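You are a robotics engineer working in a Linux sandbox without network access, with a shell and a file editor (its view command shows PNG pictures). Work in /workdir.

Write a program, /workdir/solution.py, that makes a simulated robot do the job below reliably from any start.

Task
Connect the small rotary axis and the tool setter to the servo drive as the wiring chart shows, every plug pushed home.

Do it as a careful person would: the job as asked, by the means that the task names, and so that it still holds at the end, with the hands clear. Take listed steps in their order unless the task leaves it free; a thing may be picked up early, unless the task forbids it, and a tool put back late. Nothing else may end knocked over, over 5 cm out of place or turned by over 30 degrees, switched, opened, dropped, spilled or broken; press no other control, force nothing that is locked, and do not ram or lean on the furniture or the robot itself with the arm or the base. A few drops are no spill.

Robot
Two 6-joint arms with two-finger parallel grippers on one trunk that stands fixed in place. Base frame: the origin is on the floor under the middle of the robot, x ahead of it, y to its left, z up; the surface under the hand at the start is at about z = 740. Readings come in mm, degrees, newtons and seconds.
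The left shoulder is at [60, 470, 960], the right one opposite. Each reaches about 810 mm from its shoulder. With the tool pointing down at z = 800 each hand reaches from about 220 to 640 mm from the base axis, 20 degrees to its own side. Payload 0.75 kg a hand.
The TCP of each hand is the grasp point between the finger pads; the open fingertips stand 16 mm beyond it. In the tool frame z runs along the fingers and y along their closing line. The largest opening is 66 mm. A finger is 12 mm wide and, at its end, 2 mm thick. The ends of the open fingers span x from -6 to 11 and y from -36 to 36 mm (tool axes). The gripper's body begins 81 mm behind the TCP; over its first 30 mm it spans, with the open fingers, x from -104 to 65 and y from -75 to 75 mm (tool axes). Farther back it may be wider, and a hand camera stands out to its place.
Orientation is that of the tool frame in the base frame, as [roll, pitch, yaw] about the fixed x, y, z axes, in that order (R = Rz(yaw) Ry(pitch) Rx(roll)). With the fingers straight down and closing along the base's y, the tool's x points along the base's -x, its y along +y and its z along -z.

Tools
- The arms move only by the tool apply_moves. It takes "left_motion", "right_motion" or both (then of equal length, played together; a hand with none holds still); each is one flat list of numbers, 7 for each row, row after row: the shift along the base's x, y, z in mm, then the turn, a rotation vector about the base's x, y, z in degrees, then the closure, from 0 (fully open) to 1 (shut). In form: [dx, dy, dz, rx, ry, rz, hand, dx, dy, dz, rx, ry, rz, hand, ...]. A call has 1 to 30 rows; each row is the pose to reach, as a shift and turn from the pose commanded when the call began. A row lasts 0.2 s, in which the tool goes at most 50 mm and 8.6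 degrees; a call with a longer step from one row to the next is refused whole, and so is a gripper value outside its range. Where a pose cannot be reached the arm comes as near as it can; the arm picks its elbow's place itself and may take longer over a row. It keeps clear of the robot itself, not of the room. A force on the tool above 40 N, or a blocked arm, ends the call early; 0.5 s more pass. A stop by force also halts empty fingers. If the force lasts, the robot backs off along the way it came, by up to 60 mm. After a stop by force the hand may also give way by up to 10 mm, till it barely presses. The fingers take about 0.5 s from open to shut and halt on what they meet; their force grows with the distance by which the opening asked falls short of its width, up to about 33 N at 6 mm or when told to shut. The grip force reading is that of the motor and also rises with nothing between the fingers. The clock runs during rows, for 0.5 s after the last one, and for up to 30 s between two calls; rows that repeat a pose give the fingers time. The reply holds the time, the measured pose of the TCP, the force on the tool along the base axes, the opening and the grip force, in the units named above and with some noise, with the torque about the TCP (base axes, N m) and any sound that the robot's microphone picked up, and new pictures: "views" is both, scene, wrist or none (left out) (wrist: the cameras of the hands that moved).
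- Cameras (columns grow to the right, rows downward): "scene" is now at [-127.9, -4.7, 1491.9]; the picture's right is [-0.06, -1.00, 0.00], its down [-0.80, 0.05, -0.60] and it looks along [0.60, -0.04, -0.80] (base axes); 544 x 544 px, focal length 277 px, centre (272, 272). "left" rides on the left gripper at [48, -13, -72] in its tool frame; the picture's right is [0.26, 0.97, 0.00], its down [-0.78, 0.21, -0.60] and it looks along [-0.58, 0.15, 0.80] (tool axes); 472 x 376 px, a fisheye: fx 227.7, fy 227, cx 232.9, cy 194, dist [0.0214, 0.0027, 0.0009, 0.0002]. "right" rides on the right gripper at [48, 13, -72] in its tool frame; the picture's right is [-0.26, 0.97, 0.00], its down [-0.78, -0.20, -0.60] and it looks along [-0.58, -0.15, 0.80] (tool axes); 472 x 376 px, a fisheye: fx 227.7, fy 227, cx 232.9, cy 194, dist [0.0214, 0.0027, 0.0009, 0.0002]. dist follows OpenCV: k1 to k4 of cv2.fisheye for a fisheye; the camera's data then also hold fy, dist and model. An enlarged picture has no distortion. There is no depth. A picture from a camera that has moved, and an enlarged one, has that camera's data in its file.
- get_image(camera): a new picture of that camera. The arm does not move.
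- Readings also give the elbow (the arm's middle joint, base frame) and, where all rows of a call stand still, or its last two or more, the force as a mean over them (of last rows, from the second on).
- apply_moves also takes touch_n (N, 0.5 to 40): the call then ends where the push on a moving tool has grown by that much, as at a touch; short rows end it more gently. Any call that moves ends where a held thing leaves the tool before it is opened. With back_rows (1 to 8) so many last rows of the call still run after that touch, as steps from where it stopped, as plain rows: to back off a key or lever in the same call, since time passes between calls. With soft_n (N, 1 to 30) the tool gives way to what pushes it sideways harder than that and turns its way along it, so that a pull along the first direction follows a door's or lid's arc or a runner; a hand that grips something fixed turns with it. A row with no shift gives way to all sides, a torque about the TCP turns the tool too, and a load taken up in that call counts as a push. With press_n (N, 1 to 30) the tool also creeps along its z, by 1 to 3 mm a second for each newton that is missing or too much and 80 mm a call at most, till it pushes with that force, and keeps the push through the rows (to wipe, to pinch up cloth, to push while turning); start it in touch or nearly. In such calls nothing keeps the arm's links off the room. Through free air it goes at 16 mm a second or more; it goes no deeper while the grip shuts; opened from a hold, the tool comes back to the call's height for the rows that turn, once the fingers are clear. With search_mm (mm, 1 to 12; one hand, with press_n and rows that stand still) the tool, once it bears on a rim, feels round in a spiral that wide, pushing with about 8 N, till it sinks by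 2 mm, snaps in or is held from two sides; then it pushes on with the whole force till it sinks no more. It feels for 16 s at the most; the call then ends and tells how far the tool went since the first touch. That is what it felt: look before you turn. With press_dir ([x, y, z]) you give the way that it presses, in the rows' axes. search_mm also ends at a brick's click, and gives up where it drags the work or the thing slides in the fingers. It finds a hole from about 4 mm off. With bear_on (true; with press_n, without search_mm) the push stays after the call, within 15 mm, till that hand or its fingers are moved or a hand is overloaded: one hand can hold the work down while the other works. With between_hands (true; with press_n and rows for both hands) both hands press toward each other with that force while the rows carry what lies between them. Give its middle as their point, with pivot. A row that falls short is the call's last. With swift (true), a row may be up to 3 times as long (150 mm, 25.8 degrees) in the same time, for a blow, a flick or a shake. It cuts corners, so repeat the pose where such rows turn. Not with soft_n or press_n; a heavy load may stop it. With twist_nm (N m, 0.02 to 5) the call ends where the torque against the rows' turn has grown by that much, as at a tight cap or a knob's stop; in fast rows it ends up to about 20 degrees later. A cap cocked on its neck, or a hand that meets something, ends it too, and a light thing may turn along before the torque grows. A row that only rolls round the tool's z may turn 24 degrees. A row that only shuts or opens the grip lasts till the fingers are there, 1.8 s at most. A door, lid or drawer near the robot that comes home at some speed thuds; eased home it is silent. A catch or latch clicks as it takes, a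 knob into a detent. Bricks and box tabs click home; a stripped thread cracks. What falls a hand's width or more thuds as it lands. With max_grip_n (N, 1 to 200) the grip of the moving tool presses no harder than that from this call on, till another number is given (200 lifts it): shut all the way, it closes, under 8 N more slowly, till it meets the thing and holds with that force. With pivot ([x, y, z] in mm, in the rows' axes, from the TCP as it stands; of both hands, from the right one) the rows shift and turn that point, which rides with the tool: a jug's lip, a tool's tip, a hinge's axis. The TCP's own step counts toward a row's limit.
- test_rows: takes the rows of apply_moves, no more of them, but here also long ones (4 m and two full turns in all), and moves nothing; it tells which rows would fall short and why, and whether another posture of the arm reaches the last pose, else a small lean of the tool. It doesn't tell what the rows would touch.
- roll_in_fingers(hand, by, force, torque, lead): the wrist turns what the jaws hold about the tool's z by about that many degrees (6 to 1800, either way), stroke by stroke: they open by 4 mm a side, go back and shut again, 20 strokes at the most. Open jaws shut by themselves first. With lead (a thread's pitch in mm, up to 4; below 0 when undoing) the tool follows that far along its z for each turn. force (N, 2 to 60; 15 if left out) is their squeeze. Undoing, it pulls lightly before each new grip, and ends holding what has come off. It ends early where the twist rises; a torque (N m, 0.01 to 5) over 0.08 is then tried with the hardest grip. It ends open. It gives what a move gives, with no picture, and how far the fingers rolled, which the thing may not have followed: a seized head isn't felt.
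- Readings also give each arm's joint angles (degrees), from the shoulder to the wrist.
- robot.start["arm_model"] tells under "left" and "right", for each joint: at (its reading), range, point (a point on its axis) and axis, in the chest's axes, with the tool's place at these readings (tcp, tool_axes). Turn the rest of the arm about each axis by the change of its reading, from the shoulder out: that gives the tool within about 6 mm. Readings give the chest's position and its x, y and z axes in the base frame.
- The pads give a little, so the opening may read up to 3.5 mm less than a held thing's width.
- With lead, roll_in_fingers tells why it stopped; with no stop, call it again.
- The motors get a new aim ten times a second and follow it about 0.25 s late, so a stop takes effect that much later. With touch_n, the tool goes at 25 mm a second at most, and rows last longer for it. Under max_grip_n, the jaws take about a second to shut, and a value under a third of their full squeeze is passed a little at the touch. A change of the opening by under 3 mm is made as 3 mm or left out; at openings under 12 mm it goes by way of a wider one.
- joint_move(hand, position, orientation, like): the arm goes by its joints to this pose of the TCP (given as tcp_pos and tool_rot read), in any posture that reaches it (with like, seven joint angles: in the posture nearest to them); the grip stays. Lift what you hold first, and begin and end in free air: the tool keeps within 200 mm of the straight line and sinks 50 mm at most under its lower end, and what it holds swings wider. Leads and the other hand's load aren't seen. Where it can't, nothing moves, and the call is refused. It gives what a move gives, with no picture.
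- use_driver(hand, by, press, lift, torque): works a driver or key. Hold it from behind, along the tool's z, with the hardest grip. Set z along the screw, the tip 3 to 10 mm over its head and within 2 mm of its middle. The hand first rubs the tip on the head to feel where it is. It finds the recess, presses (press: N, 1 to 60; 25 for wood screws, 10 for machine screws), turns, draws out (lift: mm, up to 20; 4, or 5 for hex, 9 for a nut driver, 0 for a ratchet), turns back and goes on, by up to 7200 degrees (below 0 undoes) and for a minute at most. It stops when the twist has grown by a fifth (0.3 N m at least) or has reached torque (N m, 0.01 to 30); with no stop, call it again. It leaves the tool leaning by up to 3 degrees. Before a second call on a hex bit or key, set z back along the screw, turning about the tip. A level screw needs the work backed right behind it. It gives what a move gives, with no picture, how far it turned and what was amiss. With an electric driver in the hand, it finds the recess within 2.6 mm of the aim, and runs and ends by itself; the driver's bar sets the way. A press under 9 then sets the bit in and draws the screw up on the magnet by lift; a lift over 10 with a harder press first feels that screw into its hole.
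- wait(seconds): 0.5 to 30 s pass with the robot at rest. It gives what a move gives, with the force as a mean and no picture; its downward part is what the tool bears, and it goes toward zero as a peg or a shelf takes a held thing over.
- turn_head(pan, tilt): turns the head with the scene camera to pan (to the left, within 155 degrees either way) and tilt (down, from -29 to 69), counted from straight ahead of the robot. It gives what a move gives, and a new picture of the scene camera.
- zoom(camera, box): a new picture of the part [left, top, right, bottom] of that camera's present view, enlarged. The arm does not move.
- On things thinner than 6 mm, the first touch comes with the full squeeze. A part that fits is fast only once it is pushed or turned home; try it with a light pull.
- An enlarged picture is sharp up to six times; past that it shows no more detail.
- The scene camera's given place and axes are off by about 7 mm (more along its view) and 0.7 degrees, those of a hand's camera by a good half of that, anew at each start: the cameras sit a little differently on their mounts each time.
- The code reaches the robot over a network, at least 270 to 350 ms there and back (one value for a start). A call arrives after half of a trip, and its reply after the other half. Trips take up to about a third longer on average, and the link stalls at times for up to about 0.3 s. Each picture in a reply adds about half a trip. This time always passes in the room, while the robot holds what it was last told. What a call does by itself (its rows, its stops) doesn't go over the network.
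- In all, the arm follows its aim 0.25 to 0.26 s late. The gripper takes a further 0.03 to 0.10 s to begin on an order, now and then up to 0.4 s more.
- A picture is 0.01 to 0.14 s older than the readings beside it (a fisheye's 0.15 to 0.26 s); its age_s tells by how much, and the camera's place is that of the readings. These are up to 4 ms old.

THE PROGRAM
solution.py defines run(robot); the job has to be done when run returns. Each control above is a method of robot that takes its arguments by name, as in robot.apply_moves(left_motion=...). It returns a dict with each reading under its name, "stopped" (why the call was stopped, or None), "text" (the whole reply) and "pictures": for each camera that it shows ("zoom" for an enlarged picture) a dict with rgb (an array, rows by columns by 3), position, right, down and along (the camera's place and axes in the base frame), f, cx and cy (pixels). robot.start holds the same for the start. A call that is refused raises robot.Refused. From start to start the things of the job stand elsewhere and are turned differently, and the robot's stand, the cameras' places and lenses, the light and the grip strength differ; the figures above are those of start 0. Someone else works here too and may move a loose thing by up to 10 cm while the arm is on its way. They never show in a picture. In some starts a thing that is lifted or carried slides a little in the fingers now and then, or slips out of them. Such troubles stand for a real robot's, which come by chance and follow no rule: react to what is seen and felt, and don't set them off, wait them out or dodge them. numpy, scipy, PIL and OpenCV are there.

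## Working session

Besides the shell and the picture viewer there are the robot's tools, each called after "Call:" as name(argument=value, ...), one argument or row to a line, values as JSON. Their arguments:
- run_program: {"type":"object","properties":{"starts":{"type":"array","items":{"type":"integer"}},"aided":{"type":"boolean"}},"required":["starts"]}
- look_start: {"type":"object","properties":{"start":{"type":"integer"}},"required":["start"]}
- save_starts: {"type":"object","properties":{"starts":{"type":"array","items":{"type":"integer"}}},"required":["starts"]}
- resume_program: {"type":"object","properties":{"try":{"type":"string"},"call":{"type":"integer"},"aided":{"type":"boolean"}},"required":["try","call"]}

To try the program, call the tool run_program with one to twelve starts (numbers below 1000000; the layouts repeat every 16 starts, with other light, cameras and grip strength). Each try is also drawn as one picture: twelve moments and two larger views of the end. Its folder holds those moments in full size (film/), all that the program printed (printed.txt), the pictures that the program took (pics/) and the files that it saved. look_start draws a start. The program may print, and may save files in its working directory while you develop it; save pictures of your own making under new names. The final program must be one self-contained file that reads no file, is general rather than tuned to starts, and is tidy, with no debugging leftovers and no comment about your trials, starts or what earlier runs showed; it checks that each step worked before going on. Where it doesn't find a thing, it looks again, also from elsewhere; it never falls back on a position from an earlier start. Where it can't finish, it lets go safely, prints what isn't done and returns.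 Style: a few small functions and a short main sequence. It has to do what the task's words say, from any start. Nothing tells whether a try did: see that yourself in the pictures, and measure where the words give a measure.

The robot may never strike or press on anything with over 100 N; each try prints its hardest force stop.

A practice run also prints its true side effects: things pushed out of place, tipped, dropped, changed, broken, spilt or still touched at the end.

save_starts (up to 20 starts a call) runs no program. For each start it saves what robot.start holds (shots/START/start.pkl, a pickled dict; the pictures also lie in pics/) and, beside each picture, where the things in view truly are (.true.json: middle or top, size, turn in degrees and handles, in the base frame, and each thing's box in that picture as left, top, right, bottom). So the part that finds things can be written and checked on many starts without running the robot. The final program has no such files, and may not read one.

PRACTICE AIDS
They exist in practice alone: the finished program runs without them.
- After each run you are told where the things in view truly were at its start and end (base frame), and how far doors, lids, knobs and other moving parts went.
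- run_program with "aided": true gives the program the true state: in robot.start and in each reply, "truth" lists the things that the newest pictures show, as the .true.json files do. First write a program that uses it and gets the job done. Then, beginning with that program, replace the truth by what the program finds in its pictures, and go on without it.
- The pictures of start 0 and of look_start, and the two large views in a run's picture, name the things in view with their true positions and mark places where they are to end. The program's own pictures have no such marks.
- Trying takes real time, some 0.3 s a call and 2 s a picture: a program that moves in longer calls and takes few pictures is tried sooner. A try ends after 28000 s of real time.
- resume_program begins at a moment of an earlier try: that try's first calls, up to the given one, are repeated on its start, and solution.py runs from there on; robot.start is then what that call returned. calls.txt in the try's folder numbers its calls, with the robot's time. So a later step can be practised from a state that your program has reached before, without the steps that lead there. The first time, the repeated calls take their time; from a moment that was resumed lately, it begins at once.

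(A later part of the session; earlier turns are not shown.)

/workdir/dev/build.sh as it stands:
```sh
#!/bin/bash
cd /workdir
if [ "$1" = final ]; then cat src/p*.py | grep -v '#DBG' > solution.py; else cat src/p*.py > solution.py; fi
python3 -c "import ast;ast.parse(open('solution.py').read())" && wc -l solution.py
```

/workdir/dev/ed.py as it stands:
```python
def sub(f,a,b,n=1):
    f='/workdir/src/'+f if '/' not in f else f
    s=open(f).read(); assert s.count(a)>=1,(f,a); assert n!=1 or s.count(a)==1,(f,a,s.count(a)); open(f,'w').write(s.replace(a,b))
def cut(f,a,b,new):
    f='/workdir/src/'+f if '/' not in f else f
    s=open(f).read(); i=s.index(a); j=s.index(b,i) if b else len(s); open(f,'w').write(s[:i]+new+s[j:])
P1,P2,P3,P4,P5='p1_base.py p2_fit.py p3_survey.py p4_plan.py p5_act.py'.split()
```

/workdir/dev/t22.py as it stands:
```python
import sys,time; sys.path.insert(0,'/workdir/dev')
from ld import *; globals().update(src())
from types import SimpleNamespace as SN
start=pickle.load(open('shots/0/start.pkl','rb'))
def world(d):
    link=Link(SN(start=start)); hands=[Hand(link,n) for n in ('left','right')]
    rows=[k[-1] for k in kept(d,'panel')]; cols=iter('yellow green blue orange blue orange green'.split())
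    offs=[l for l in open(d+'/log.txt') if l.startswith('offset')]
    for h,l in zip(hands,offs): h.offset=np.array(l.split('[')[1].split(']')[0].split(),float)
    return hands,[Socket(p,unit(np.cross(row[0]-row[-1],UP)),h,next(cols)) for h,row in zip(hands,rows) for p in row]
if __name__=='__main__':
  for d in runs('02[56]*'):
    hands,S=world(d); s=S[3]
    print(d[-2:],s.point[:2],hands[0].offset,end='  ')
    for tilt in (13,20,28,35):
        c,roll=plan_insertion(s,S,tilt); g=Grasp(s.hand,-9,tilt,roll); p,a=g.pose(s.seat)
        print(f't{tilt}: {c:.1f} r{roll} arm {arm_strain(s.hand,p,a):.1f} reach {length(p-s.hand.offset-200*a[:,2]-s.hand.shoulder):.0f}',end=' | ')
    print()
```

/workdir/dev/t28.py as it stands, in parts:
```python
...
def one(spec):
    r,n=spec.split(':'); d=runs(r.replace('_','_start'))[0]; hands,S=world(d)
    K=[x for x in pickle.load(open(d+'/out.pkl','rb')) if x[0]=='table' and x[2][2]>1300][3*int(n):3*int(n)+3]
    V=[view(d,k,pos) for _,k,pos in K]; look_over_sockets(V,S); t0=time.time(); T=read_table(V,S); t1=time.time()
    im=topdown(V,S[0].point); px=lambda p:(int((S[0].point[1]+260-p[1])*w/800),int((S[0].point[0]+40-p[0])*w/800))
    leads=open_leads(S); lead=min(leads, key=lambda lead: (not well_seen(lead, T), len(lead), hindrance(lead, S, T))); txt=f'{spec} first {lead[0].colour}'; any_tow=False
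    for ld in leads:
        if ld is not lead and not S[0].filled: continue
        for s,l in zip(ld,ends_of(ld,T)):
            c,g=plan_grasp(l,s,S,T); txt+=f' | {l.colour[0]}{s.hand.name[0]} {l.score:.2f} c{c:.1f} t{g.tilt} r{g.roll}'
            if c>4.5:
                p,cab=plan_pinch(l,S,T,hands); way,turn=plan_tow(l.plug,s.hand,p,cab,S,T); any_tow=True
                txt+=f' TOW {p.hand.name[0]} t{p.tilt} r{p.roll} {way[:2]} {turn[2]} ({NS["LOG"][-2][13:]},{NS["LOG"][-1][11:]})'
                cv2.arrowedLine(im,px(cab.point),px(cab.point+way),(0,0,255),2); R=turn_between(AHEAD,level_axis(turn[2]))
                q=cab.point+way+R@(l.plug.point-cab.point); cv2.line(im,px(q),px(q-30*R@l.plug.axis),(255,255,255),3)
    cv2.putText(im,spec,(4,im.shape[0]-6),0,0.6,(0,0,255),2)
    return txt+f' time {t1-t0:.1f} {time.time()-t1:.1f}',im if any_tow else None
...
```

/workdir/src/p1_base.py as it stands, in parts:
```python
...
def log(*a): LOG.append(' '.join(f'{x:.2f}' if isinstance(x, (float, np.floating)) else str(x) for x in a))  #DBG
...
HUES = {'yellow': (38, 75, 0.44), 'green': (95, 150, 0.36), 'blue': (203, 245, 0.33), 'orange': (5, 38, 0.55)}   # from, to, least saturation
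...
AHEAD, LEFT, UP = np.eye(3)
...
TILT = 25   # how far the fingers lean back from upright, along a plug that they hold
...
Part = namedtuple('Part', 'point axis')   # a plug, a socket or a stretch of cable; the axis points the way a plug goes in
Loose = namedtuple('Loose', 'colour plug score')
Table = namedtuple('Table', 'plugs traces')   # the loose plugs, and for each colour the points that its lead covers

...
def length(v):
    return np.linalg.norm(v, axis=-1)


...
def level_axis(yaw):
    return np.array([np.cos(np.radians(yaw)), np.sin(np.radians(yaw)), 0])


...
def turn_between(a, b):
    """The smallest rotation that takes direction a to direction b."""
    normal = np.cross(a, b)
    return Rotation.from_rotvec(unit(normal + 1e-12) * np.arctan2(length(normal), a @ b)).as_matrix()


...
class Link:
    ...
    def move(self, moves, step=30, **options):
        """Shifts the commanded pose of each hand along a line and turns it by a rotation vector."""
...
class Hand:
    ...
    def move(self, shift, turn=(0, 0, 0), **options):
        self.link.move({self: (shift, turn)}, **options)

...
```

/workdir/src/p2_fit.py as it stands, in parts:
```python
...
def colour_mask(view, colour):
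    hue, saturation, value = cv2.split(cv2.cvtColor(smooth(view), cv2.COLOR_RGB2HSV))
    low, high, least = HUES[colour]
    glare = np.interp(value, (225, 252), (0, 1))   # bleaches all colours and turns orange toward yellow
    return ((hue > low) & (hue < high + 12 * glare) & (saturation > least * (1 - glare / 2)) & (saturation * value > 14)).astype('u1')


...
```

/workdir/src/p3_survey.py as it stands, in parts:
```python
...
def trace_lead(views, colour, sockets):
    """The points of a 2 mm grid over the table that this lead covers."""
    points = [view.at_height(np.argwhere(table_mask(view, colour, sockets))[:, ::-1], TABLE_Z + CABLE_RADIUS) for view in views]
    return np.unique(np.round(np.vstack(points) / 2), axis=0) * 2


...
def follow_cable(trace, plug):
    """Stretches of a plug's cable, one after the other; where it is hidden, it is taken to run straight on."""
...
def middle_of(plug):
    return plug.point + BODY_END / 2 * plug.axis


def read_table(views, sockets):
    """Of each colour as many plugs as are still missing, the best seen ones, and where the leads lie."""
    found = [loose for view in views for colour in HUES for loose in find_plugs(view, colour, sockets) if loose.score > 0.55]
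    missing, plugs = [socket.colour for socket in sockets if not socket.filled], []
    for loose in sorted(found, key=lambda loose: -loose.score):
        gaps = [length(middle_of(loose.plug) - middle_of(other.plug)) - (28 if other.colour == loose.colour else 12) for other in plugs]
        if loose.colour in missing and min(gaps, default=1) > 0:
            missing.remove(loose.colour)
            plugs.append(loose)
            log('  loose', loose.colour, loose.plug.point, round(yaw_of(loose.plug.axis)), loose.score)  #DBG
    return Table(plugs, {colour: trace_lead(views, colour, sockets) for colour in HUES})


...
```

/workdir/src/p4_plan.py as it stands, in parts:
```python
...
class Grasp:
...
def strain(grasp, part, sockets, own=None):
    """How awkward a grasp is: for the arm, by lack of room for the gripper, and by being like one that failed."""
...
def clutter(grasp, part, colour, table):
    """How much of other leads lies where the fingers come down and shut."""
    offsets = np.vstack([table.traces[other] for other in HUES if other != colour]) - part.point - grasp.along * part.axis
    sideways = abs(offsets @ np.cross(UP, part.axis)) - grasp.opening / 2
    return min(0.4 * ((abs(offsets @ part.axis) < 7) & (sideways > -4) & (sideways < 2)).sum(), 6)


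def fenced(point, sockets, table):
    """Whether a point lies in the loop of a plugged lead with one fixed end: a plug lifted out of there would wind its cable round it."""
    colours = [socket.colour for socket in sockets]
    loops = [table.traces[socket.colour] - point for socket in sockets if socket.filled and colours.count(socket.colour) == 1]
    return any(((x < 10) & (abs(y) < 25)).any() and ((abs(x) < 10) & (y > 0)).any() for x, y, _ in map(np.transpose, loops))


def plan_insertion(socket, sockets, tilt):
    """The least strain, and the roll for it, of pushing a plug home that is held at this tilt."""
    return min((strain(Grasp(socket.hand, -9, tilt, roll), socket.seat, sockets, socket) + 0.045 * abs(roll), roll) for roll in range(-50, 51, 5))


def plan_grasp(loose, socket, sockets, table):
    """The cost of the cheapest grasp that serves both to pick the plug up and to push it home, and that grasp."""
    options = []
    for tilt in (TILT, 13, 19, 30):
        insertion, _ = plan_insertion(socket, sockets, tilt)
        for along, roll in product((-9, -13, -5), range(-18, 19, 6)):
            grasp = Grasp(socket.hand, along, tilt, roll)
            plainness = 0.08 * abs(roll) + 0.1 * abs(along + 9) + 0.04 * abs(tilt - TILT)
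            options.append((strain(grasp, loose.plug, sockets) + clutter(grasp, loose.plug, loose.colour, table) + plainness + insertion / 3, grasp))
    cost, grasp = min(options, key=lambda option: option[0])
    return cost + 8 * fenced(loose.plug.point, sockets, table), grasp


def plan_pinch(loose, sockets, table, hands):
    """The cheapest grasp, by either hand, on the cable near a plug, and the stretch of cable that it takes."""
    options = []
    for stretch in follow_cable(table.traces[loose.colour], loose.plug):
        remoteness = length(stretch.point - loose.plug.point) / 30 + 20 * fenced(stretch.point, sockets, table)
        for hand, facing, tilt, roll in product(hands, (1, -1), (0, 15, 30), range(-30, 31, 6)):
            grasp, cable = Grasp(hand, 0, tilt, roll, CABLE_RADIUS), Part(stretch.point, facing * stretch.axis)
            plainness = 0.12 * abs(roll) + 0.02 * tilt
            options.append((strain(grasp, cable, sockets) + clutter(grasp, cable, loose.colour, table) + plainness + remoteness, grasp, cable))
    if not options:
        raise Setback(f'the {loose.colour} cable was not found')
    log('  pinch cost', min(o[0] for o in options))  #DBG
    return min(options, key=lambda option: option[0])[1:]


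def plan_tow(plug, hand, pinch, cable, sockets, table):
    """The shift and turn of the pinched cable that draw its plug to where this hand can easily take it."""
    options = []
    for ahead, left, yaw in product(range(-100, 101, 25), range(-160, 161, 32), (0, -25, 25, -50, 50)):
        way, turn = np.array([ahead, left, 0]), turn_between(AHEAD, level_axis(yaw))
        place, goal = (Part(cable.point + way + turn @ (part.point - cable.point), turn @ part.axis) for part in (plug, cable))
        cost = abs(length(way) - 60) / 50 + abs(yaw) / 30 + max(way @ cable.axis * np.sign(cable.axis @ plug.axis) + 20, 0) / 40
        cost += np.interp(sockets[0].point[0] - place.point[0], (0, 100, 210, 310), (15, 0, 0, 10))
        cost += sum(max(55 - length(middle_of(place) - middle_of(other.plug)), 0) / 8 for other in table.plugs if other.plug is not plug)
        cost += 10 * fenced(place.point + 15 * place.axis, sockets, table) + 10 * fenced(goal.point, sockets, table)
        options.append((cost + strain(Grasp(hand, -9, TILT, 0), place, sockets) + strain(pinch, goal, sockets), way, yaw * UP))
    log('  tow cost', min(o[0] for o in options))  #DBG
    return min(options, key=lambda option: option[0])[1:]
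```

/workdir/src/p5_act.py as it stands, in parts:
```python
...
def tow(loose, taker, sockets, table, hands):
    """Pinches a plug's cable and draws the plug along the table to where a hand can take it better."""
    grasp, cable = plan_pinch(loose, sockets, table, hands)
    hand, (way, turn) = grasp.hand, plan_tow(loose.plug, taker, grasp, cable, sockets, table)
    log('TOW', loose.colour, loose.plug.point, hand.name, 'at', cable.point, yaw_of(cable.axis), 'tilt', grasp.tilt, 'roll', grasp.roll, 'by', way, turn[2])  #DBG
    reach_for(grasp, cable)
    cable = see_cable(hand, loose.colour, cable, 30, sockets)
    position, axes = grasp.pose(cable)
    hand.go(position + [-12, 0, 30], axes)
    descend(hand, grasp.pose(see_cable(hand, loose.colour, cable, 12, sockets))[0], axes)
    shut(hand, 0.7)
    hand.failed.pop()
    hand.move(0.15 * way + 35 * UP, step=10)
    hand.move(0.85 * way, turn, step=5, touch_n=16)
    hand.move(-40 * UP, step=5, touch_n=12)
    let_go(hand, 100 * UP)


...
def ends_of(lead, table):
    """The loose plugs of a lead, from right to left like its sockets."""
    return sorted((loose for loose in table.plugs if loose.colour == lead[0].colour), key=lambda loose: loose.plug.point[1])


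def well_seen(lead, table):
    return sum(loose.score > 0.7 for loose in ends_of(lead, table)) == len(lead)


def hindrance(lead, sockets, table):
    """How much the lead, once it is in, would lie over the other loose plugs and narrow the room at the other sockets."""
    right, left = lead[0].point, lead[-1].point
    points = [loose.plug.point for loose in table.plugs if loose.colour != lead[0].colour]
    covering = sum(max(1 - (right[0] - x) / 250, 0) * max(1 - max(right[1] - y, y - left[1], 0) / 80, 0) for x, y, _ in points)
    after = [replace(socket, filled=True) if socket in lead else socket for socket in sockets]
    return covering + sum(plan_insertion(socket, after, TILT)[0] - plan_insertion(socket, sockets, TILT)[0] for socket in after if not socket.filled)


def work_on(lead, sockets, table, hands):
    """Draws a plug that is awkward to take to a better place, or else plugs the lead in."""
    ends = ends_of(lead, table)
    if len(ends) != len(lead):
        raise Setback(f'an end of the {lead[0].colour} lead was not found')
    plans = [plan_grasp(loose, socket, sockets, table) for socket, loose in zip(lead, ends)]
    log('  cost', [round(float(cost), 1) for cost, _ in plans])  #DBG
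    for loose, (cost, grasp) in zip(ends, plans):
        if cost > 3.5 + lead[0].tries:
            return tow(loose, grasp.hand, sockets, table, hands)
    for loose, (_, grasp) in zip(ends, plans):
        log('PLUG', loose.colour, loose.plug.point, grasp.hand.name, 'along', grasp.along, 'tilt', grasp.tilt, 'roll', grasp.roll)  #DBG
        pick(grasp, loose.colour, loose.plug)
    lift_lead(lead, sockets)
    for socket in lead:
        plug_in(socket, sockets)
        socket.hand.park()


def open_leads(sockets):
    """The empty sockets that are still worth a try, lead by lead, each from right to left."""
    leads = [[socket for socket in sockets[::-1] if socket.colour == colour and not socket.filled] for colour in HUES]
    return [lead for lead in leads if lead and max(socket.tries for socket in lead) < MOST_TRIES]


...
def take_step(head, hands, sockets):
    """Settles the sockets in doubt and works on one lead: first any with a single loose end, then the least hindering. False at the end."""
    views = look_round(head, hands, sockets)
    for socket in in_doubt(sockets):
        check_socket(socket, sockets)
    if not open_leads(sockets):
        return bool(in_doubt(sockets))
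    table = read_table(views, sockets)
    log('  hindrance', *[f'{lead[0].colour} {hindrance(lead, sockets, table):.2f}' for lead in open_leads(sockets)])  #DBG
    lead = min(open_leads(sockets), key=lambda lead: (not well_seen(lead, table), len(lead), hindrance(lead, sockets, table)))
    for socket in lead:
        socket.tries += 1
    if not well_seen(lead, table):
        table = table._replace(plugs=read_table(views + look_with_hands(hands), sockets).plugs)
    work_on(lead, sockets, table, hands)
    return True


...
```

View /workdir/dev/a.png

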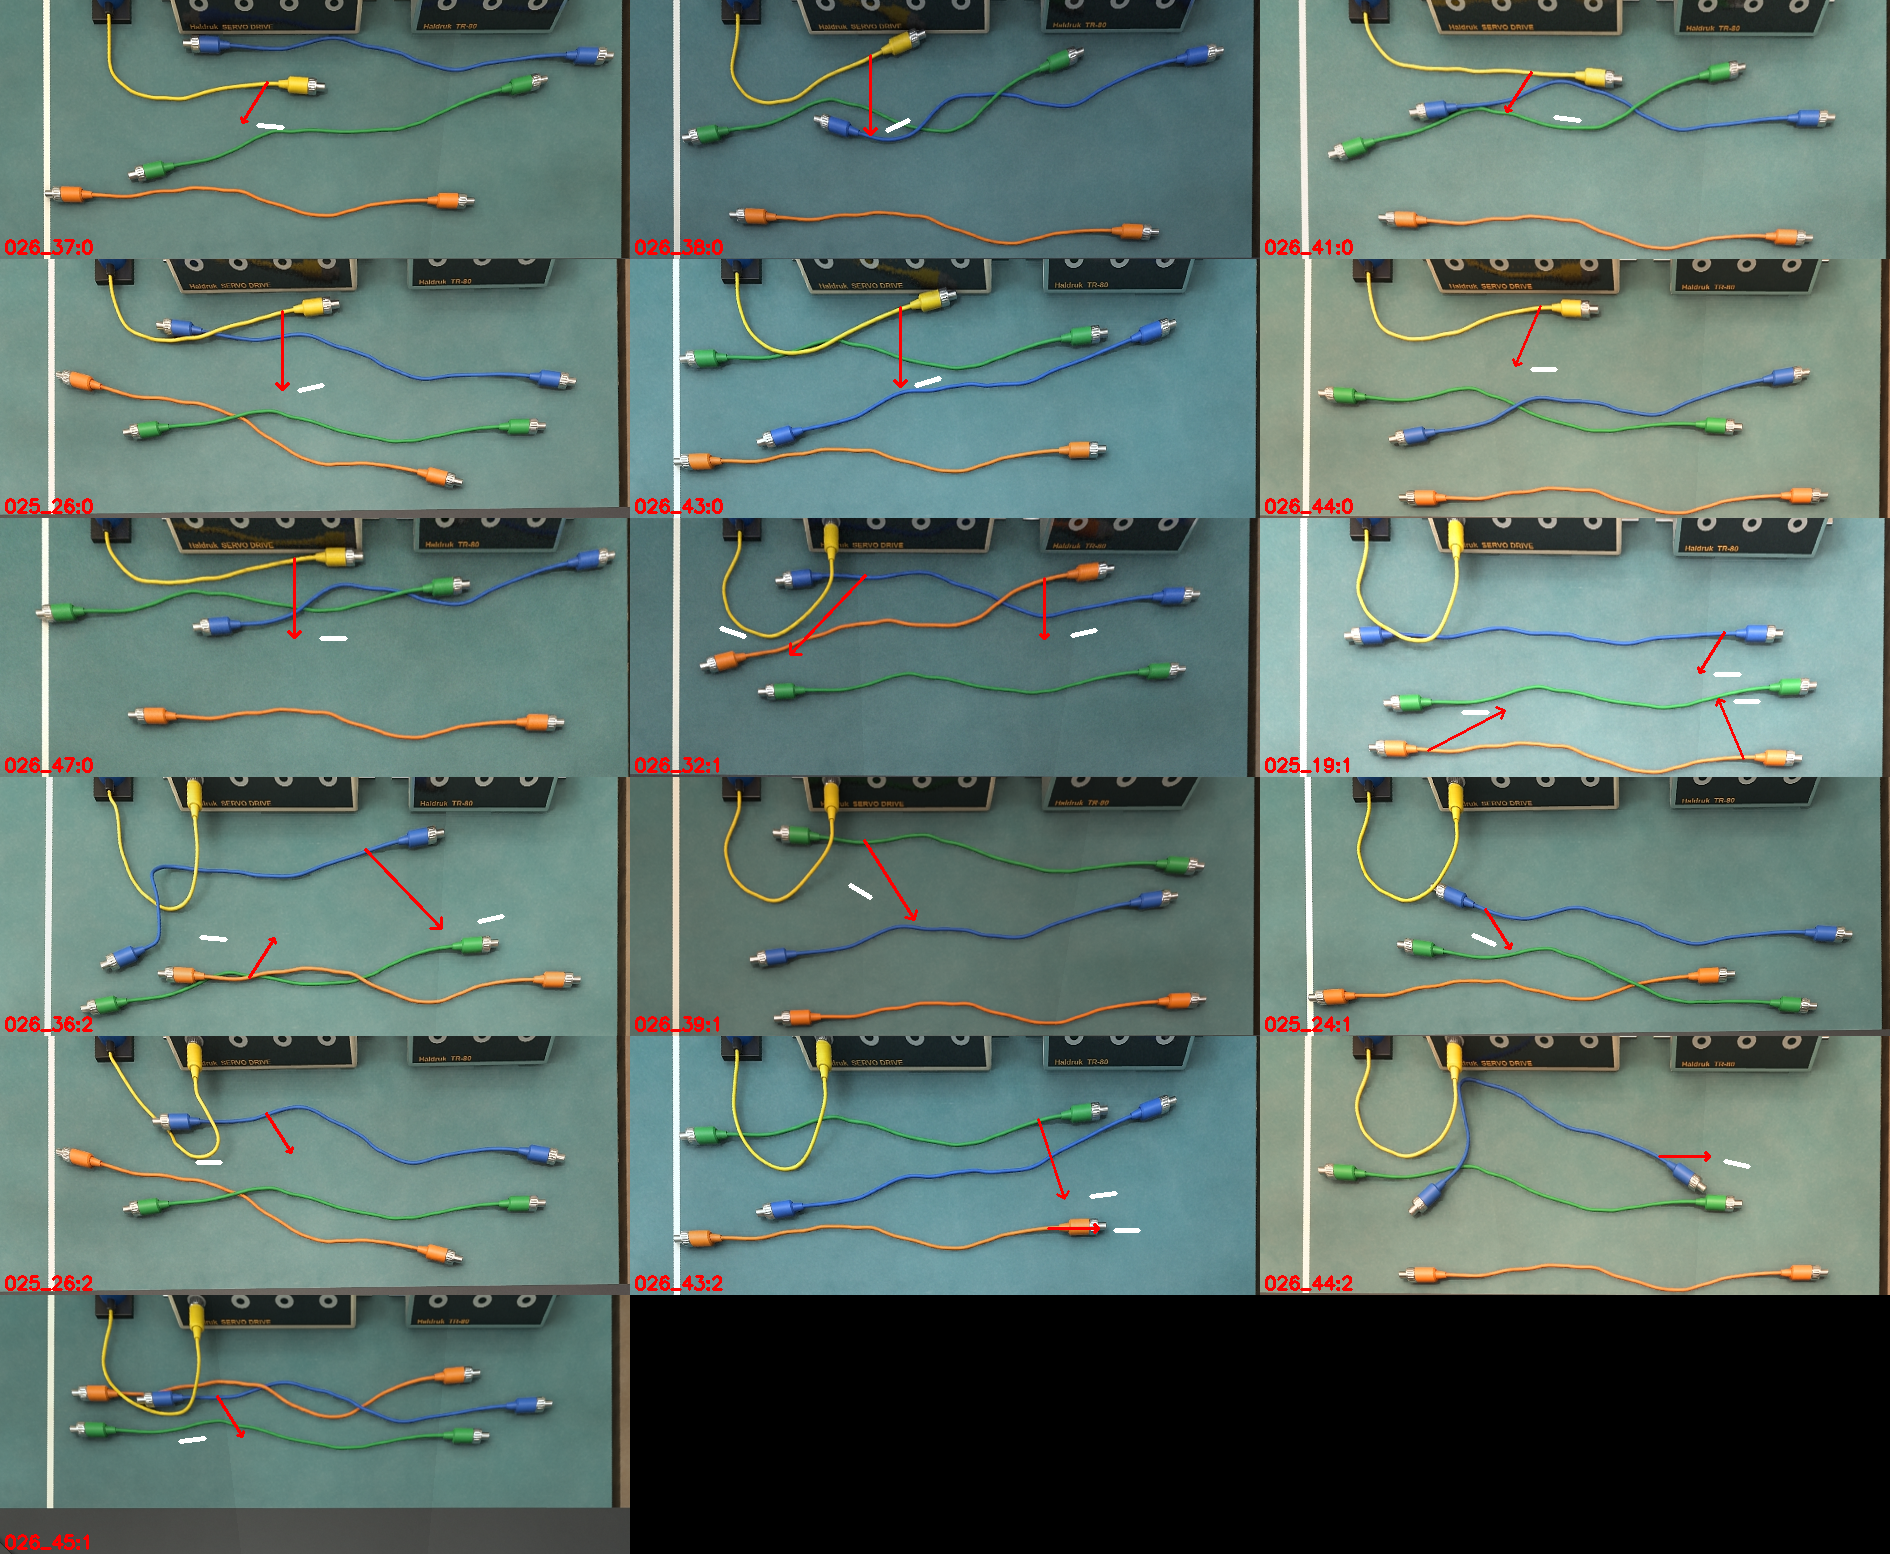

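```bash
cd /workdir; python3 - <<'E'
import sys; sys.path.insert(0,'/workdir/dev')
from ed import *
sub(P2,'''    return ((hue > low) & (hue < high + 12 * glare) & (saturation > least * (1 - glare / 2)) & (saturation * value > 14)).astype('u1')''',
'''    in_hue = (hue > low + 10 * glare * (colour == 'yellow')) & (hue < high + 12 * glare)
    return (in_hue & (saturation > least * (1 - glare / 2)) & (saturation * value > 14)).astype('u1')''')
sub(P1,"Table = namedtuple('Table', 'plugs traces')   # the loose plugs, and for each colour the points that its lead covers","Table = namedtuple('Table', 'plugs traces loops')")
sub(P3,'''    """Of each colour as many plugs as are still missing, the best seen ones, and where the leads lie."""''','''    """The best seen of the plugs that are missing, the points that each lead covers, and the loops of finished leads with a fixed end."""''')
sub(P3,'''    return Table(plugs, {colour: trace_lead(views, colour, sockets) for colour in HUES})''','''    traces, colours = {colour: trace_lead(views, colour, sockets) for colour in HUES}, [socket.colour for socket in sockets]
    loops = [np.vstack([socket.point, traces[socket.colour][length(traces[socket.colour] - socket.point) < 190]])
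             for socket in sockets if socket.filled and colours.count(socket.colour) == 1]
    return Table(plugs, traces, [cv2.convexHull(loop[:, :2].astype('f4')) for loop in loops])''')
cut(P4,"def fenced(","def plan_insertion",'''def fenced(point, table):
    """How far to the right a point must go to be out of a loop, or 0: a plug that is lifted from in there winds its cable round it."""
    x, y, _ = point + 15 * LEFT
    return max((y - loop[..., 1].min() + 10 for loop in table.loops if cv2.pointPolygonTest(loop, (x, y), True) > 3), default=0)


''')
sub(P4,"8 * fenced(loose.plug.point, sockets, table), grasp","8 * bool(fenced(middle_of(loose.plug), table)), grasp")
sub(P4,"20 * fenced(stretch.point, sockets, table)","fenced(stretch.point + 10 * LEFT, table)")
cut(P4,"def plan_tow(",None,'''def plan_tow(loose, hand, pinch, cable, sockets, table):
    """The shift and turn of the pinched cable that draw its plug to where this hand can easily take it."""
    plug, options = loose.plug, []
    inside = fenced(middle_of(plug), table)
    for ahead, left, yaw in product(range(-150, 101, 25), range(-160, 161, 32), (0, -25, 25, -50, 50)):
        way, turn = np.array([ahead, left, 0]), turn_between(AHEAD, level_axis(yaw))
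        place, goal = (Part(cable.point + way + turn @ (part.point - cable.point), turn @ part.axis) for part in (plug, cable))
        cost = abs(length(way) - 60) / 50 + abs(yaw) / 30 + max(way @ plug.axis + 20, 0) / 40 + strain(pinch, goal, sockets)
        cost += np.interp(sockets[0].point[0] - place.point[0], (0, 100, 210, 310), (15, 0, 0, 10))
        cost += sum(max(55 - length(middle_of(place) - middle_of(other.plug)), 0) / 8 for other in table.plugs if other is not loose)
        cost += fenced(place.point, table) + bool(inside) * max(place.point[1] - plug.point[1] + inside + 15, 0) / 3
        takes = [Grasp(hand, -9, tilt, 0) for tilt in (13, TILT)]
        cost += min(strain(take, place, sockets) for take in takes) + clutter(takes[0], place, loose.colour, table) / 4
        options.append((cost, way, yaw * UP))
    log('  tow cost', min(o[0] for o in options))  #DBG
    return min(options, key=lambda option: option[0])[1:]


''')
sub(P5,"plan_tow(loose.plug, taker","plan_tow(loose, taker")
sub(P5,'''    hand.move(0.15 * way + 35 * UP, step=10)
    hand.move(0.85 * way, turn, step=5, touch_n=16)
''','''    hand.move(way * [0.15, 0, 0] + 35 * UP, step=10)
    hand.move(way * [0.15, 0.8, 0], step=5, touch_n=16)
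    hand.move(way * [0.7, 0.2, 0], turn, step=5, touch_n=16)
''')
cut(P5,"def hindrance(","def work_on(",'''def hindrance(lead, sockets, table):
    """How much the lead, once it is in, would lie over the other loose plugs and narrow the room at the other sockets."""
    right, left = lead[0].point, lead[-1].point
    points = [loose.plug.point for loose in table.plugs if loose.colour != lead[0].colour]
    covering = sum(max(1 - (right[0] - x) / 250, 0) * max(1 - max(right[1] - y, y - left[1], 0) / 80, 0) for x, y, _ in points)
    after = [replace(socket, filled=True) if socket in lead else socket for socket in sockets]
    narrowing = [plan_insertion(socket, after, TILT)[0] - plan_insertion(socket, sockets, TILT)[0] for socket in after if not socket.filled]
    return covering + sum(narrowing)


def next_lead(sockets, table):
    """Of the leads in plain view: one with a single loose end, else one that is fenced in, else the least hindering."""
    def rank(lead):
        free = not any(fenced(middle_of(loose.plug), table) for loose in ends_of(lead, table))
        return not well_seen(lead, table), len(lead), free, hindrance(lead, sockets, table)
    log('  rank', *[f'{lead[0].colour} {np.array(rank(lead))}' for lead in open_leads(sockets)])  #DBG
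    return min(open_leads(sockets), key=rank)


''')
cut(P5,"    log('  hindrance'","    for socket in lead:\n        socket.tries","    lead = next_lead(sockets, table)\n")
sub(P5,'''works on one lead: first any with a single loose end, then the least hindering. False at the end."""''','''works on one lead. Tells whether there was anything left to do."""''')
E
sed -i 's/lead=min(leads, key=lambda lead: (not well_seen(lead, T), len(lead), hindrance(lead, S, T)))/lead=next_lead(S,T)/; s/plan_tow(l.plug/plan_tow(l/' dev/t28.py; dev/build.sh; OMP_NUM_THREADS=1 python3 dev/t28.py 026_37:0 026_38:0 025_19:0 026_47:0 026_32:1 025_19:1 026_36:2 026_39:1 025_24:1 025_26:2 026_43:2 026_45:1 026_46:1 025_17:1
```

```text
1166 solution.py
026_37:0 first yellow time 1.2 0.8
026_38:0 first yellow time 1.5 0.8
025_19:0 first yellow time 3.3 0.8
026_47:0 first yellow time 3.9 0.8
026_32:1 first blue | gr 0.90 c0.0 t25 r0 | gl 0.93 c0.3 t25 r0 | br 0.89 c1.9 t13 r12 | bl 0.90 c15.4 t13 r-18 TOW l t15 r24 [-150 -128] 0.0 (7.70,25.62) | or 0.90 c4.9 t13 r18 TOW r t0 r-18 [-75   0] 0.0 (4.33,0.41) | ol 0.92 c0.9 t25 r0 time 1.2 4.3
025_19:1 first blue | gr 0.91 c0.0 t25 r0 | gl 0.92 c0.1 t25 r0 | br 0.92 c0.8 t25 r0 | bl 0.87 c0.3 t25 r0 | or 0.86 c0.0 t25 r0 | ol 0.83 c0.6 t25 r0 time 3.0 0.9
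026_36:2 first blue | gr 0.94 c0.8 t25 r0 | gl 0.93 c0.0 t25 r0 | br 0.93 c20.5 t13 r18 TOW l t30 r12 [-150    0] 0.0 (4.74,3.39) | bl 0.93 c0.1 t25 r0 | or 0.87 c0.2 t25 r0 | ol 0.86 c5.1 t25 r0 TOW l t0 r0 [ 50 -32] 0.0 (3.49,0.01) time 3.9 4.2
026_39:1 first green | gr 0.93 c1.0 t25 r12 | gl 0.93 c10.6 t13 r-18 TOW l t15 r18 [-150 -128] 0.0 (6.95,23.20) | br 0.91 c0.0 t25 r0 | bl 0.92 c0.6 t25 r0 | or 0.91 c0.5 t25 r-6 | ol 0.93 c2.3 t25 r18 time 1.0 2.5
025_24:1 first orange | gr 0.94 c0.5 t25 r-6 | gl 0.91 c0.0 t25 r0 | br 0.93 c0.0 t25 r0 | bl 0.94 c0.1 t25 r0 | or 0.91 c0.0 t25 r0 | ol 0.91 c0.4 t25 r0 time 1.4 0.9
025_26:2 first blue | gr 0.94 c0.0 t25 r0 | gl 0.92 c0.0 t25 r0 | br 0.92 c0.1 t25 r0 | bl 0.93 c12.0 t13 r-18 TOW l t15 r12 [-100 -160] 0.0 (6.21,3.00) | or 0.89 c1.5 t19 r-12 | ol 0.87 c0.2 t25 r0 time 1.2 2.5
026_43:2 first blue | gr 0.92 c4.3 t13 r18 | gl 0.93 c0.0 t25 r0 | br 0.89 c1.9 t25 r12 | bl 0.91 c0.1 t25 r0 | or 0.87 c1.2 t19 r0 | ol 0.87 c0.3 t25 r0 time 3.6 0.9
026_45:1 first blue | gr 0.94 c0.0 t25 r0 | gl 0.93 c0.0 t25 r0 | br 0.93 c0.0 t25 r0 | bl 0.89 c14.5 t25 r-6 TOW l t0 r0 [ -75 -160] -50.0 (3.05,4.80) | or 0.91 c1.1 t25 r12 | ol 0.83 c0.2 t25 r0 time 1.5 2.6
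026_46:1 first green | gr 0.92 c0.0 t25 r0 | gl 0.92 c0.3 t25 r0 | br 0.94 c0.0 t25 r0 | bl 0.94 c2.7 t25 r0 | or 0.94 c1.0 t25 r-12 | ol 0.93 c0.8 t25 r0 time 1.2 0.9
025_17:1 first blue | gr 0.92 c0.0 t25 r0 | gl 0.93 c0.0 t25 r0 | br 0.91 c1.3 t19 r12 | bl 0.92 c1.0 t25 r-12 | or 0.92 c1.4 t25 r-18 | ol 0.92 c1.6 t25 r18 time 1.5 0.9
```

View /workdir/dev/a.png

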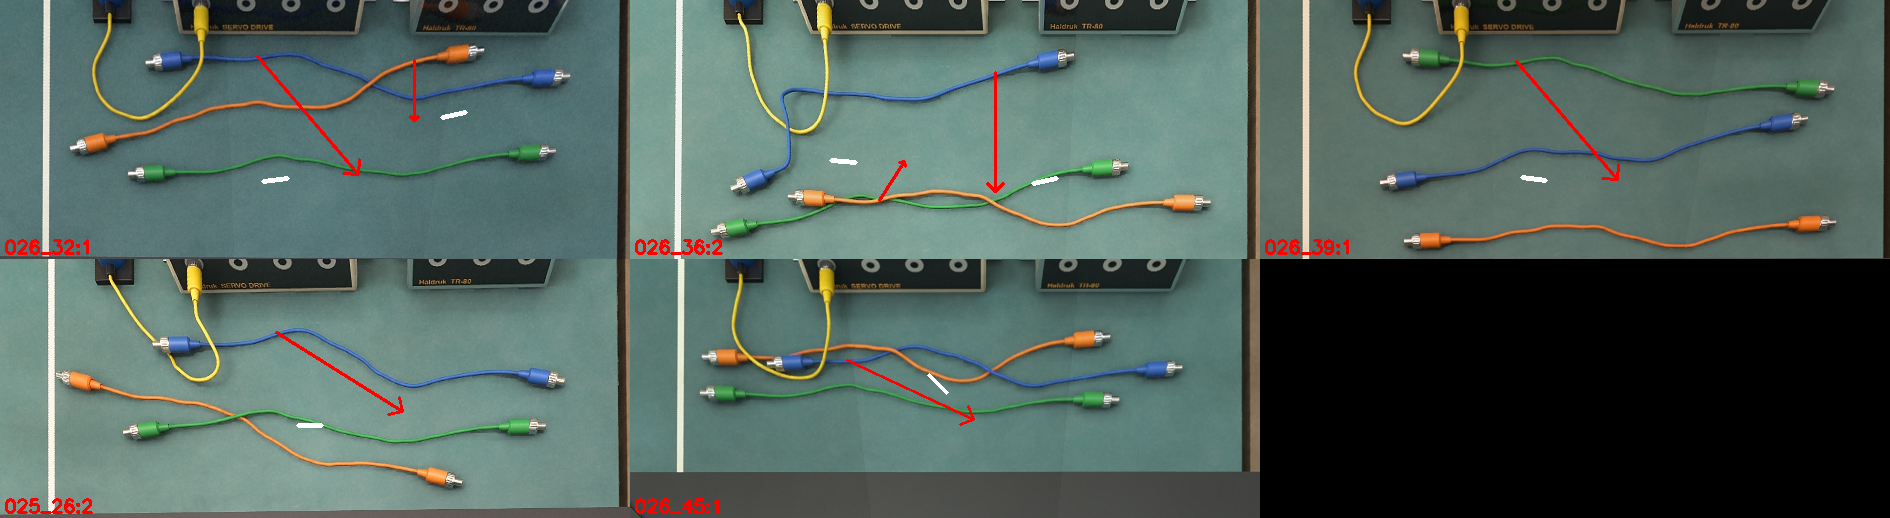

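```bash
cd /workdir; python3 - <<'E'
import sys; sys.path.insert(0,'/workdir/dev')
from ed import *
sub(P4,'''        takes = [Grasp(hand, -9, tilt, 0) for tilt in (13, TILT)]
        cost += min(strain(take, place, sockets) for take in takes) + clutter(takes[0], place, loose.colour, table) / 4
''','''        cost += min(strain(take, place, sockets) + 0.08 * abs(take.roll) for take in takes) + clutter(takes[0], place, loose.colour, table) / 4
''')
sub(P4,'''    plug, options = loose.plug, []
    inside = fenced(middle_of(plug), table)
''','''    plug, options = loose.plug, []
    inside, takes = fenced(middle_of(plug), table), [Grasp(hand, -9, *lean) for lean in ((TILT, 0), (13, -18), (13, 18))]
''')
sub(P4,"+ inside + 15, 0) / 3","+ inside, 0) / 3")
sub(P4,'''    options = []
    for stretch in follow_cable(''','''    options, way = [], -50 * AHEAD - fenced(middle_of(loose.plug), table) * LEFT
    for stretch in follow_cable(''')
sub(P4,'''            plainness = 0.12 * abs(roll) + 0.02 * tilt
''','''            plainness = 0.12 * abs(roll) + 0.02 * tilt + strain(grasp, Part(cable.point + way, cable.axis), sockets) / 2
''')
sub(P4,"    log('  tow cost', min(o[0] for o in options))","    log('  tow cost', min(o[0] for o in options), 'inside', inside)")
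E
sed -i 's/if ld is not lead and/if ld[0] is not lead[0] and/' dev/t28.py; dev/build.sh; OMP_NUM_THREADS=1 python3 dev/t28.py 026_37:0 026_38:0 025_19:0 026_47:0 026_32:1  026_39:1 025_26:2 026_45:1 | sed 's/| [gbo][rl] 0.[0-9]* c[0-4]\.[0-9] t[0-9]* r-*[0-9]* //g'
```

```text
1165 solution.py
026_37:0 first yellow | yl 0.90 c5.3 t19 r12 TOW l t15 r12 [-50  32] 0.0 (3.46,0.01 inside 0) time 1.2 3.6
026_38:0 first yellow | yl 0.92 c8.0 t19 r18 TOW l t15 r18 [-75   0] -25.0 (4.18,1.33 inside 0) time 1.5 3.6
025_19:0 first yellow | yl 0.89 c0.8 t25 r6 time 3.3 0.9
026_47:0 first yellow | yl 0.79 c26.0 t13 r18 TOW l t15 r30 [-100   32] 0.0 (6.07,0.90 inside 0) time 4.0 3.8
026_32:1 first blue | bl 0.90 c15.4 t13 r-18 TOW r t15 r-24 [-150 -128] -50.0 (7.84,8.95 inside 153.17) TOW r t0 r-18 [-75   0] 0.0 (4.33,0.41 inside 0) time 1.3 6.6
026_39:1 first green | gl 0.93 c10.6 t13 r-18 TOW r t15 r-24 [-150 -128] -50.0 (8.01,7.51 inside 157.51) time 1.2 3.7
025_26:2 first blue | bl 0.93 c12.0 t13 r-18 TOW l t15 r12 [-100 -160] 0.0 (6.34,3.50 inside 135.27) time 1.2 3.6
026_45:1 first blue | bl 0.89 c14.5 t25 r-6 TOW l t30 r0 [ -25 -160] 0.0 (3.24,2.95 inside 158.98) time 1.5 3.7
```

Call:
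run_program(
  starts=[47,39,45,32],
  aided=true,
)

```text
start 47: the program ran to its end; ended at 764 s after 457 calls; force stops 0; side effects: none; picture: runs/027_start47/film.png
truly, at the start (base frame, mm): orange lead middle [341.0, 65.0, 743.0]; orange plug middle [346.0, 307.0, 748.0], turned -1.0 degrees; orange plug middle [336.0, -178.0, 748.0], turned -1.0 degrees; green lead middle [493.0, 181.0, 743.0]; green plug middle [476.0, 422.0, 748.0], turned 4.0 degrees; green plug middle [507.0, -61.0, 748.0], turned 6.0 degrees; blue lead middle [501.0, -6.0, 744.0]; blue plug middle [458.0, 227.0, 748.0], turned 5.0 degrees; blue plug middle [541.0, -241.0, 748.0], turned 10.0 degrees; yellow lead middle [533.0, 243.0, 744.0]; yellow plug middle [545.0, 72.0, 748.0], turned 0.0 degrees
truly, at the end (base frame, mm): orange lead middle [416.0, -29.0, 757.0]; orange plug middle [537.0, 79.0, 787.0], turned -81.0 degrees; orange plug middle [537.0, -110.0, 787.0], turned 96.0 degrees; green lead middle [463.0, 8.0, 757.0]; green plug middle [537.0, 187.0, 788.0], turned -91.0 degrees; green plug middle [537.0, -164.0, 788.0], turned 91.0 degrees; blue lead middle [481.0, 32.0, 759.0]; blue plug middle [537.0, 134.0, 788.0], turned -92.0 degrees; blue plug middle [537.0, -56.0, 789.0], turned 71.0 degrees; yellow lead middle [478.0, 305.0, 754.0]; yellow plug middle [537.0, 241.0, 789.0], turned -79.0 degrees; rest pad middle [427.0, -577.0, 761.0], turned -90.0 degrees; heel post middle [427.0, -619.0, 771.0], turned -90.0 degrees; stepped top jaw middle [393.0, 595.0, 760.0], turned 3.0 degrees; locating pin middle [473.0, -577.0, 769.0], turned -90.0 degrees; pin holder middle [450.0, -640.0, 748.0], turned -90.0 degrees
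the left hand did not get a grip
the fingers did not get round the yellow plug
the fingers did not get round the yellow plug
All seven plugs are home.

start 39: the program ran to its end; ended at 802 s after 487 calls; force stops 0; side effects: none; picture: runs/027_start39/film.png
truly, at the start (base frame, mm): orange lead middle [250.0, -103.0, 743.0]; orange plug middle [240.0, 139.0, 748.0], turned 2.0 degrees; orange plug middle [260.0, -345.0, 748.0], turned 2.0 degrees; green lead middle [451.0, -101.0, 743.0]; green plug middle [471.0, 141.0, 748.0], turned -5.0 degrees; green plug middle [430.0, -343.0, 748.0], turned -5.0 degrees; blue lead middle [352.0, -70.0, 743.0]; blue plug middle [316.0, 170.0, 748.0], turned 8.0 degrees; blue plug middle [388.0, -310.0, 748.0], turned 8.0 degrees; yellow lead middle [449.0, 120.0, 744.0]; yellow plug middle [433.0, -47.0, 748.0], turned -1.0 degrees; wiring chart middle [727.0, -32.0, 873.0], turned -93.0 degrees
truly, at the end (base frame, mm): orange lead middle [369.0, -157.0, 758.0]; orange plug middle [487.0, -70.0, 787.0], turned -91.0 degrees; orange plug middle [487.0, -260.0, 789.0], turned 85.0 degrees; green lead middle [429.0, -136.0, 760.0]; green plug middle [487.0, 37.0, 787.0], turned -107.0 degrees; green plug middle [487.0, -314.0, 787.0], turned 93.0 degrees; blue lead middle [365.0, -124.0, 760.0]; blue plug middle [486.0, -16.0, 788.0], turned -93.0 degrees; blue plug middle [486.0, -206.0, 788.0], turned 94.0 degrees; yellow lead middle [435.0, 173.0, 754.0]; yellow plug middle [487.0, 91.0, 788.0], turned 87.0 degrees; stepped top jaw middle [343.0, 445.0, 760.0], turned 3.0 degrees; master jaw middle [335.0, 530.0, 759.0], turned -6.0 degrees; stepped top jaw middle [428.0, 445.0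, 760.0], turned -4.0 degrees; master jaw middle [420.0, 530.0, 759.0], turned 7.0 degrees; master jaw middle [505.0, 530.0, 759.0], turned 0.0 degrees
the right hand did not get a grip
the right hand did not get a grip
the right hand did not get a grip
the left hand did not get a grip
the green plug is not where it was
All seven plugs are home.

start 45: the program ran to its end; ended at 818 s after 581 calls; force stops 3, the hardest at 40 N; side effects: none; picture: runs/027_start45/film.png
truly, at the start (base frame, mm): orange lead middle [370.0, 93.0, 744.0]; orange plug middle [367.0, 327.0, 748.0], turned 4.0 degrees; orange plug middle [389.0, -137.0, 748.0], turned 5.0 degrees; green lead middle [314.0, 94.0, 743.0]; green plug middle [319.0, 336.0, 748.0], turned -1.0 degrees; green plug middle [310.0, -149.0, 748.0], turned -1.0 degrees; blue lead middle [358.0, 8.0, 744.0]; blue plug middle [363.0, 245.0, 748.0], turned 0.0 degrees; blue plug middle [350.0, -230.0, 748.0], turned 2.0 degrees; yellow lead middle [406.0, 236.0, 745.0]; yellow plug middle [416.0, 76.0, 748.0], turned 1.0 degrees; wiring chart middle [679.0, 10.0, 873.0], turned -90.0 degrees; stepped top jaw middle [378.0, 545.0, 760.0], turned -4.0 degrees; stepped top jaw middle [463.0, 546.0, 760.0], turned 9.0 degrees; stepped top jaw middle [293.0, 545.0, 760.0], turned 3.0 degrees
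truly, at the end (base frame, mm): orange lead middle [329.0, -39.0, 766.0]; orange plug middle [437.0, 30.0, 789.0], turned -94.0 degrees; orange plug middle [437.0, -160.0, 788.0], turned 91.0 degrees; green lead middle [358.0, -38.0, 758.0]; green plug middle [437.0, 137.0, 789.0], turned -92.0 degrees; green plug middle [437.0, -214.0, 789.0], turned 50.0 degrees; blue lead middle [344.0, -34.0, 760.0]; blue plug middle [437.0, 83.0, 787.0], turned -88.0 degrees; blue plug middle [437.0, -106.0, 788.0], turned 92.0 degrees; yellow lead middle [389.0, 241.0, 758.0]; yellow plug middle [436.0, 191.0, 789.0], turned 78.0 degrees; stepped top jaw middle [293.0, 545.0, 760.0], turned 3.0 degrees; stepped top jaw middle [378.0, 545.0, 760.0], turned -4.0 degrees; rest pad middle [327.0, -627.0, 761.0], turned -90.0 degrees; master jaw middle [285.0, 630.0, 759.0], turned -6.0 degrees; locating pin middle [373.0, -627.0, 769.0], turned -90.0 degrees
the yellow plug has moved too far in the fingers
a plug was not carried all the way: stopped in row 7 (left hand): the force on the tool passed its limit at 40 N (the readings are from after the stop); the commanded pose is now the measured one
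All seven plugs are home.

start 32: the program ran to its end; ended at 563 s after 376 calls; force stops 0; side effects: none; picture: runs/027_start32/film.png
truly, at the start (base frame, mm): orange lead middle [417.0, -2.0, 744.0]; orange plug middle [360.0, 233.0, 748.0], turned 15.0 degrees; orange plug middle [477.0, -235.0, 748.0], turned 8.0 degrees; green lead middle [337.0, -83.0, 743.0]; green plug middle [323.0, 159.0, 748.0], turned 3.0 degrees; green plug middle [352.0, -325.0, 748.0], turned 3.0 degrees; blue lead middle [453.0, -103.0, 743.0]; blue plug middle [460.0, 137.0, 748.0], turned 3.0 degrees; blue plug middle [447.0, -343.0, 748.0], turned 2.0 degrees; yellow lead middle [455.0, 131.0, 744.0]; yellow plug middle [471.0, -29.0, 751.0], turned 66.0 degrees; wiring chart middle [715.0, -112.0, 873.0], turned -90.0 degrees; stepped top jaw middle [343.0, 445.0, 760.0], turned 3.0 degrees; stepped top jaw middle [428.0, 445.0, 760.0], turned -4.0 degrees
truly, at the end (base frame, mm): orange lead middle [403.0, -125.0, 758.0]; orange plug middle [487.0, -70.0, 787.0], turned -92.0 degrees; orange plug middle [487.0, -261.0, 788.0], turned 92.0 degrees; green lead middle [404.0, -138.0, 763.0]; green plug middle [487.0, 38.0, 789.0], turned -96.0 degrees; green plug middle [487.0, -314.0, 788.0], turned 89.0 degrees; blue lead middle [410.0, -75.0, 762.0]; blue plug middle [487.0, -16.0, 788.0], turned -94.0 degrees; blue plug middle [487.0, -206.0, 788.0], turned 92.0 degrees; yellow lead middle [437.0, 173.0, 753.0]; yellow plug middle [487.0, 90.0, 788.0], turned 91.0 degrees; stepped top jaw middle [343.0, 445.0, 760.0], turned 3.0 degrees; master jaw middle [335.0, 530.0, 759.0], turned -6.0 degrees; stepped top jaw middle [428.0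, 445.0, 760.0], turned -4.0 degrees; master jaw middle [420.0, 530.0, 759.0], turned 7.0 degrees; stepped top jaw middle [513.0, 445.0, 760.0], turned 9.0 degrees
All seven plugs are home.
```

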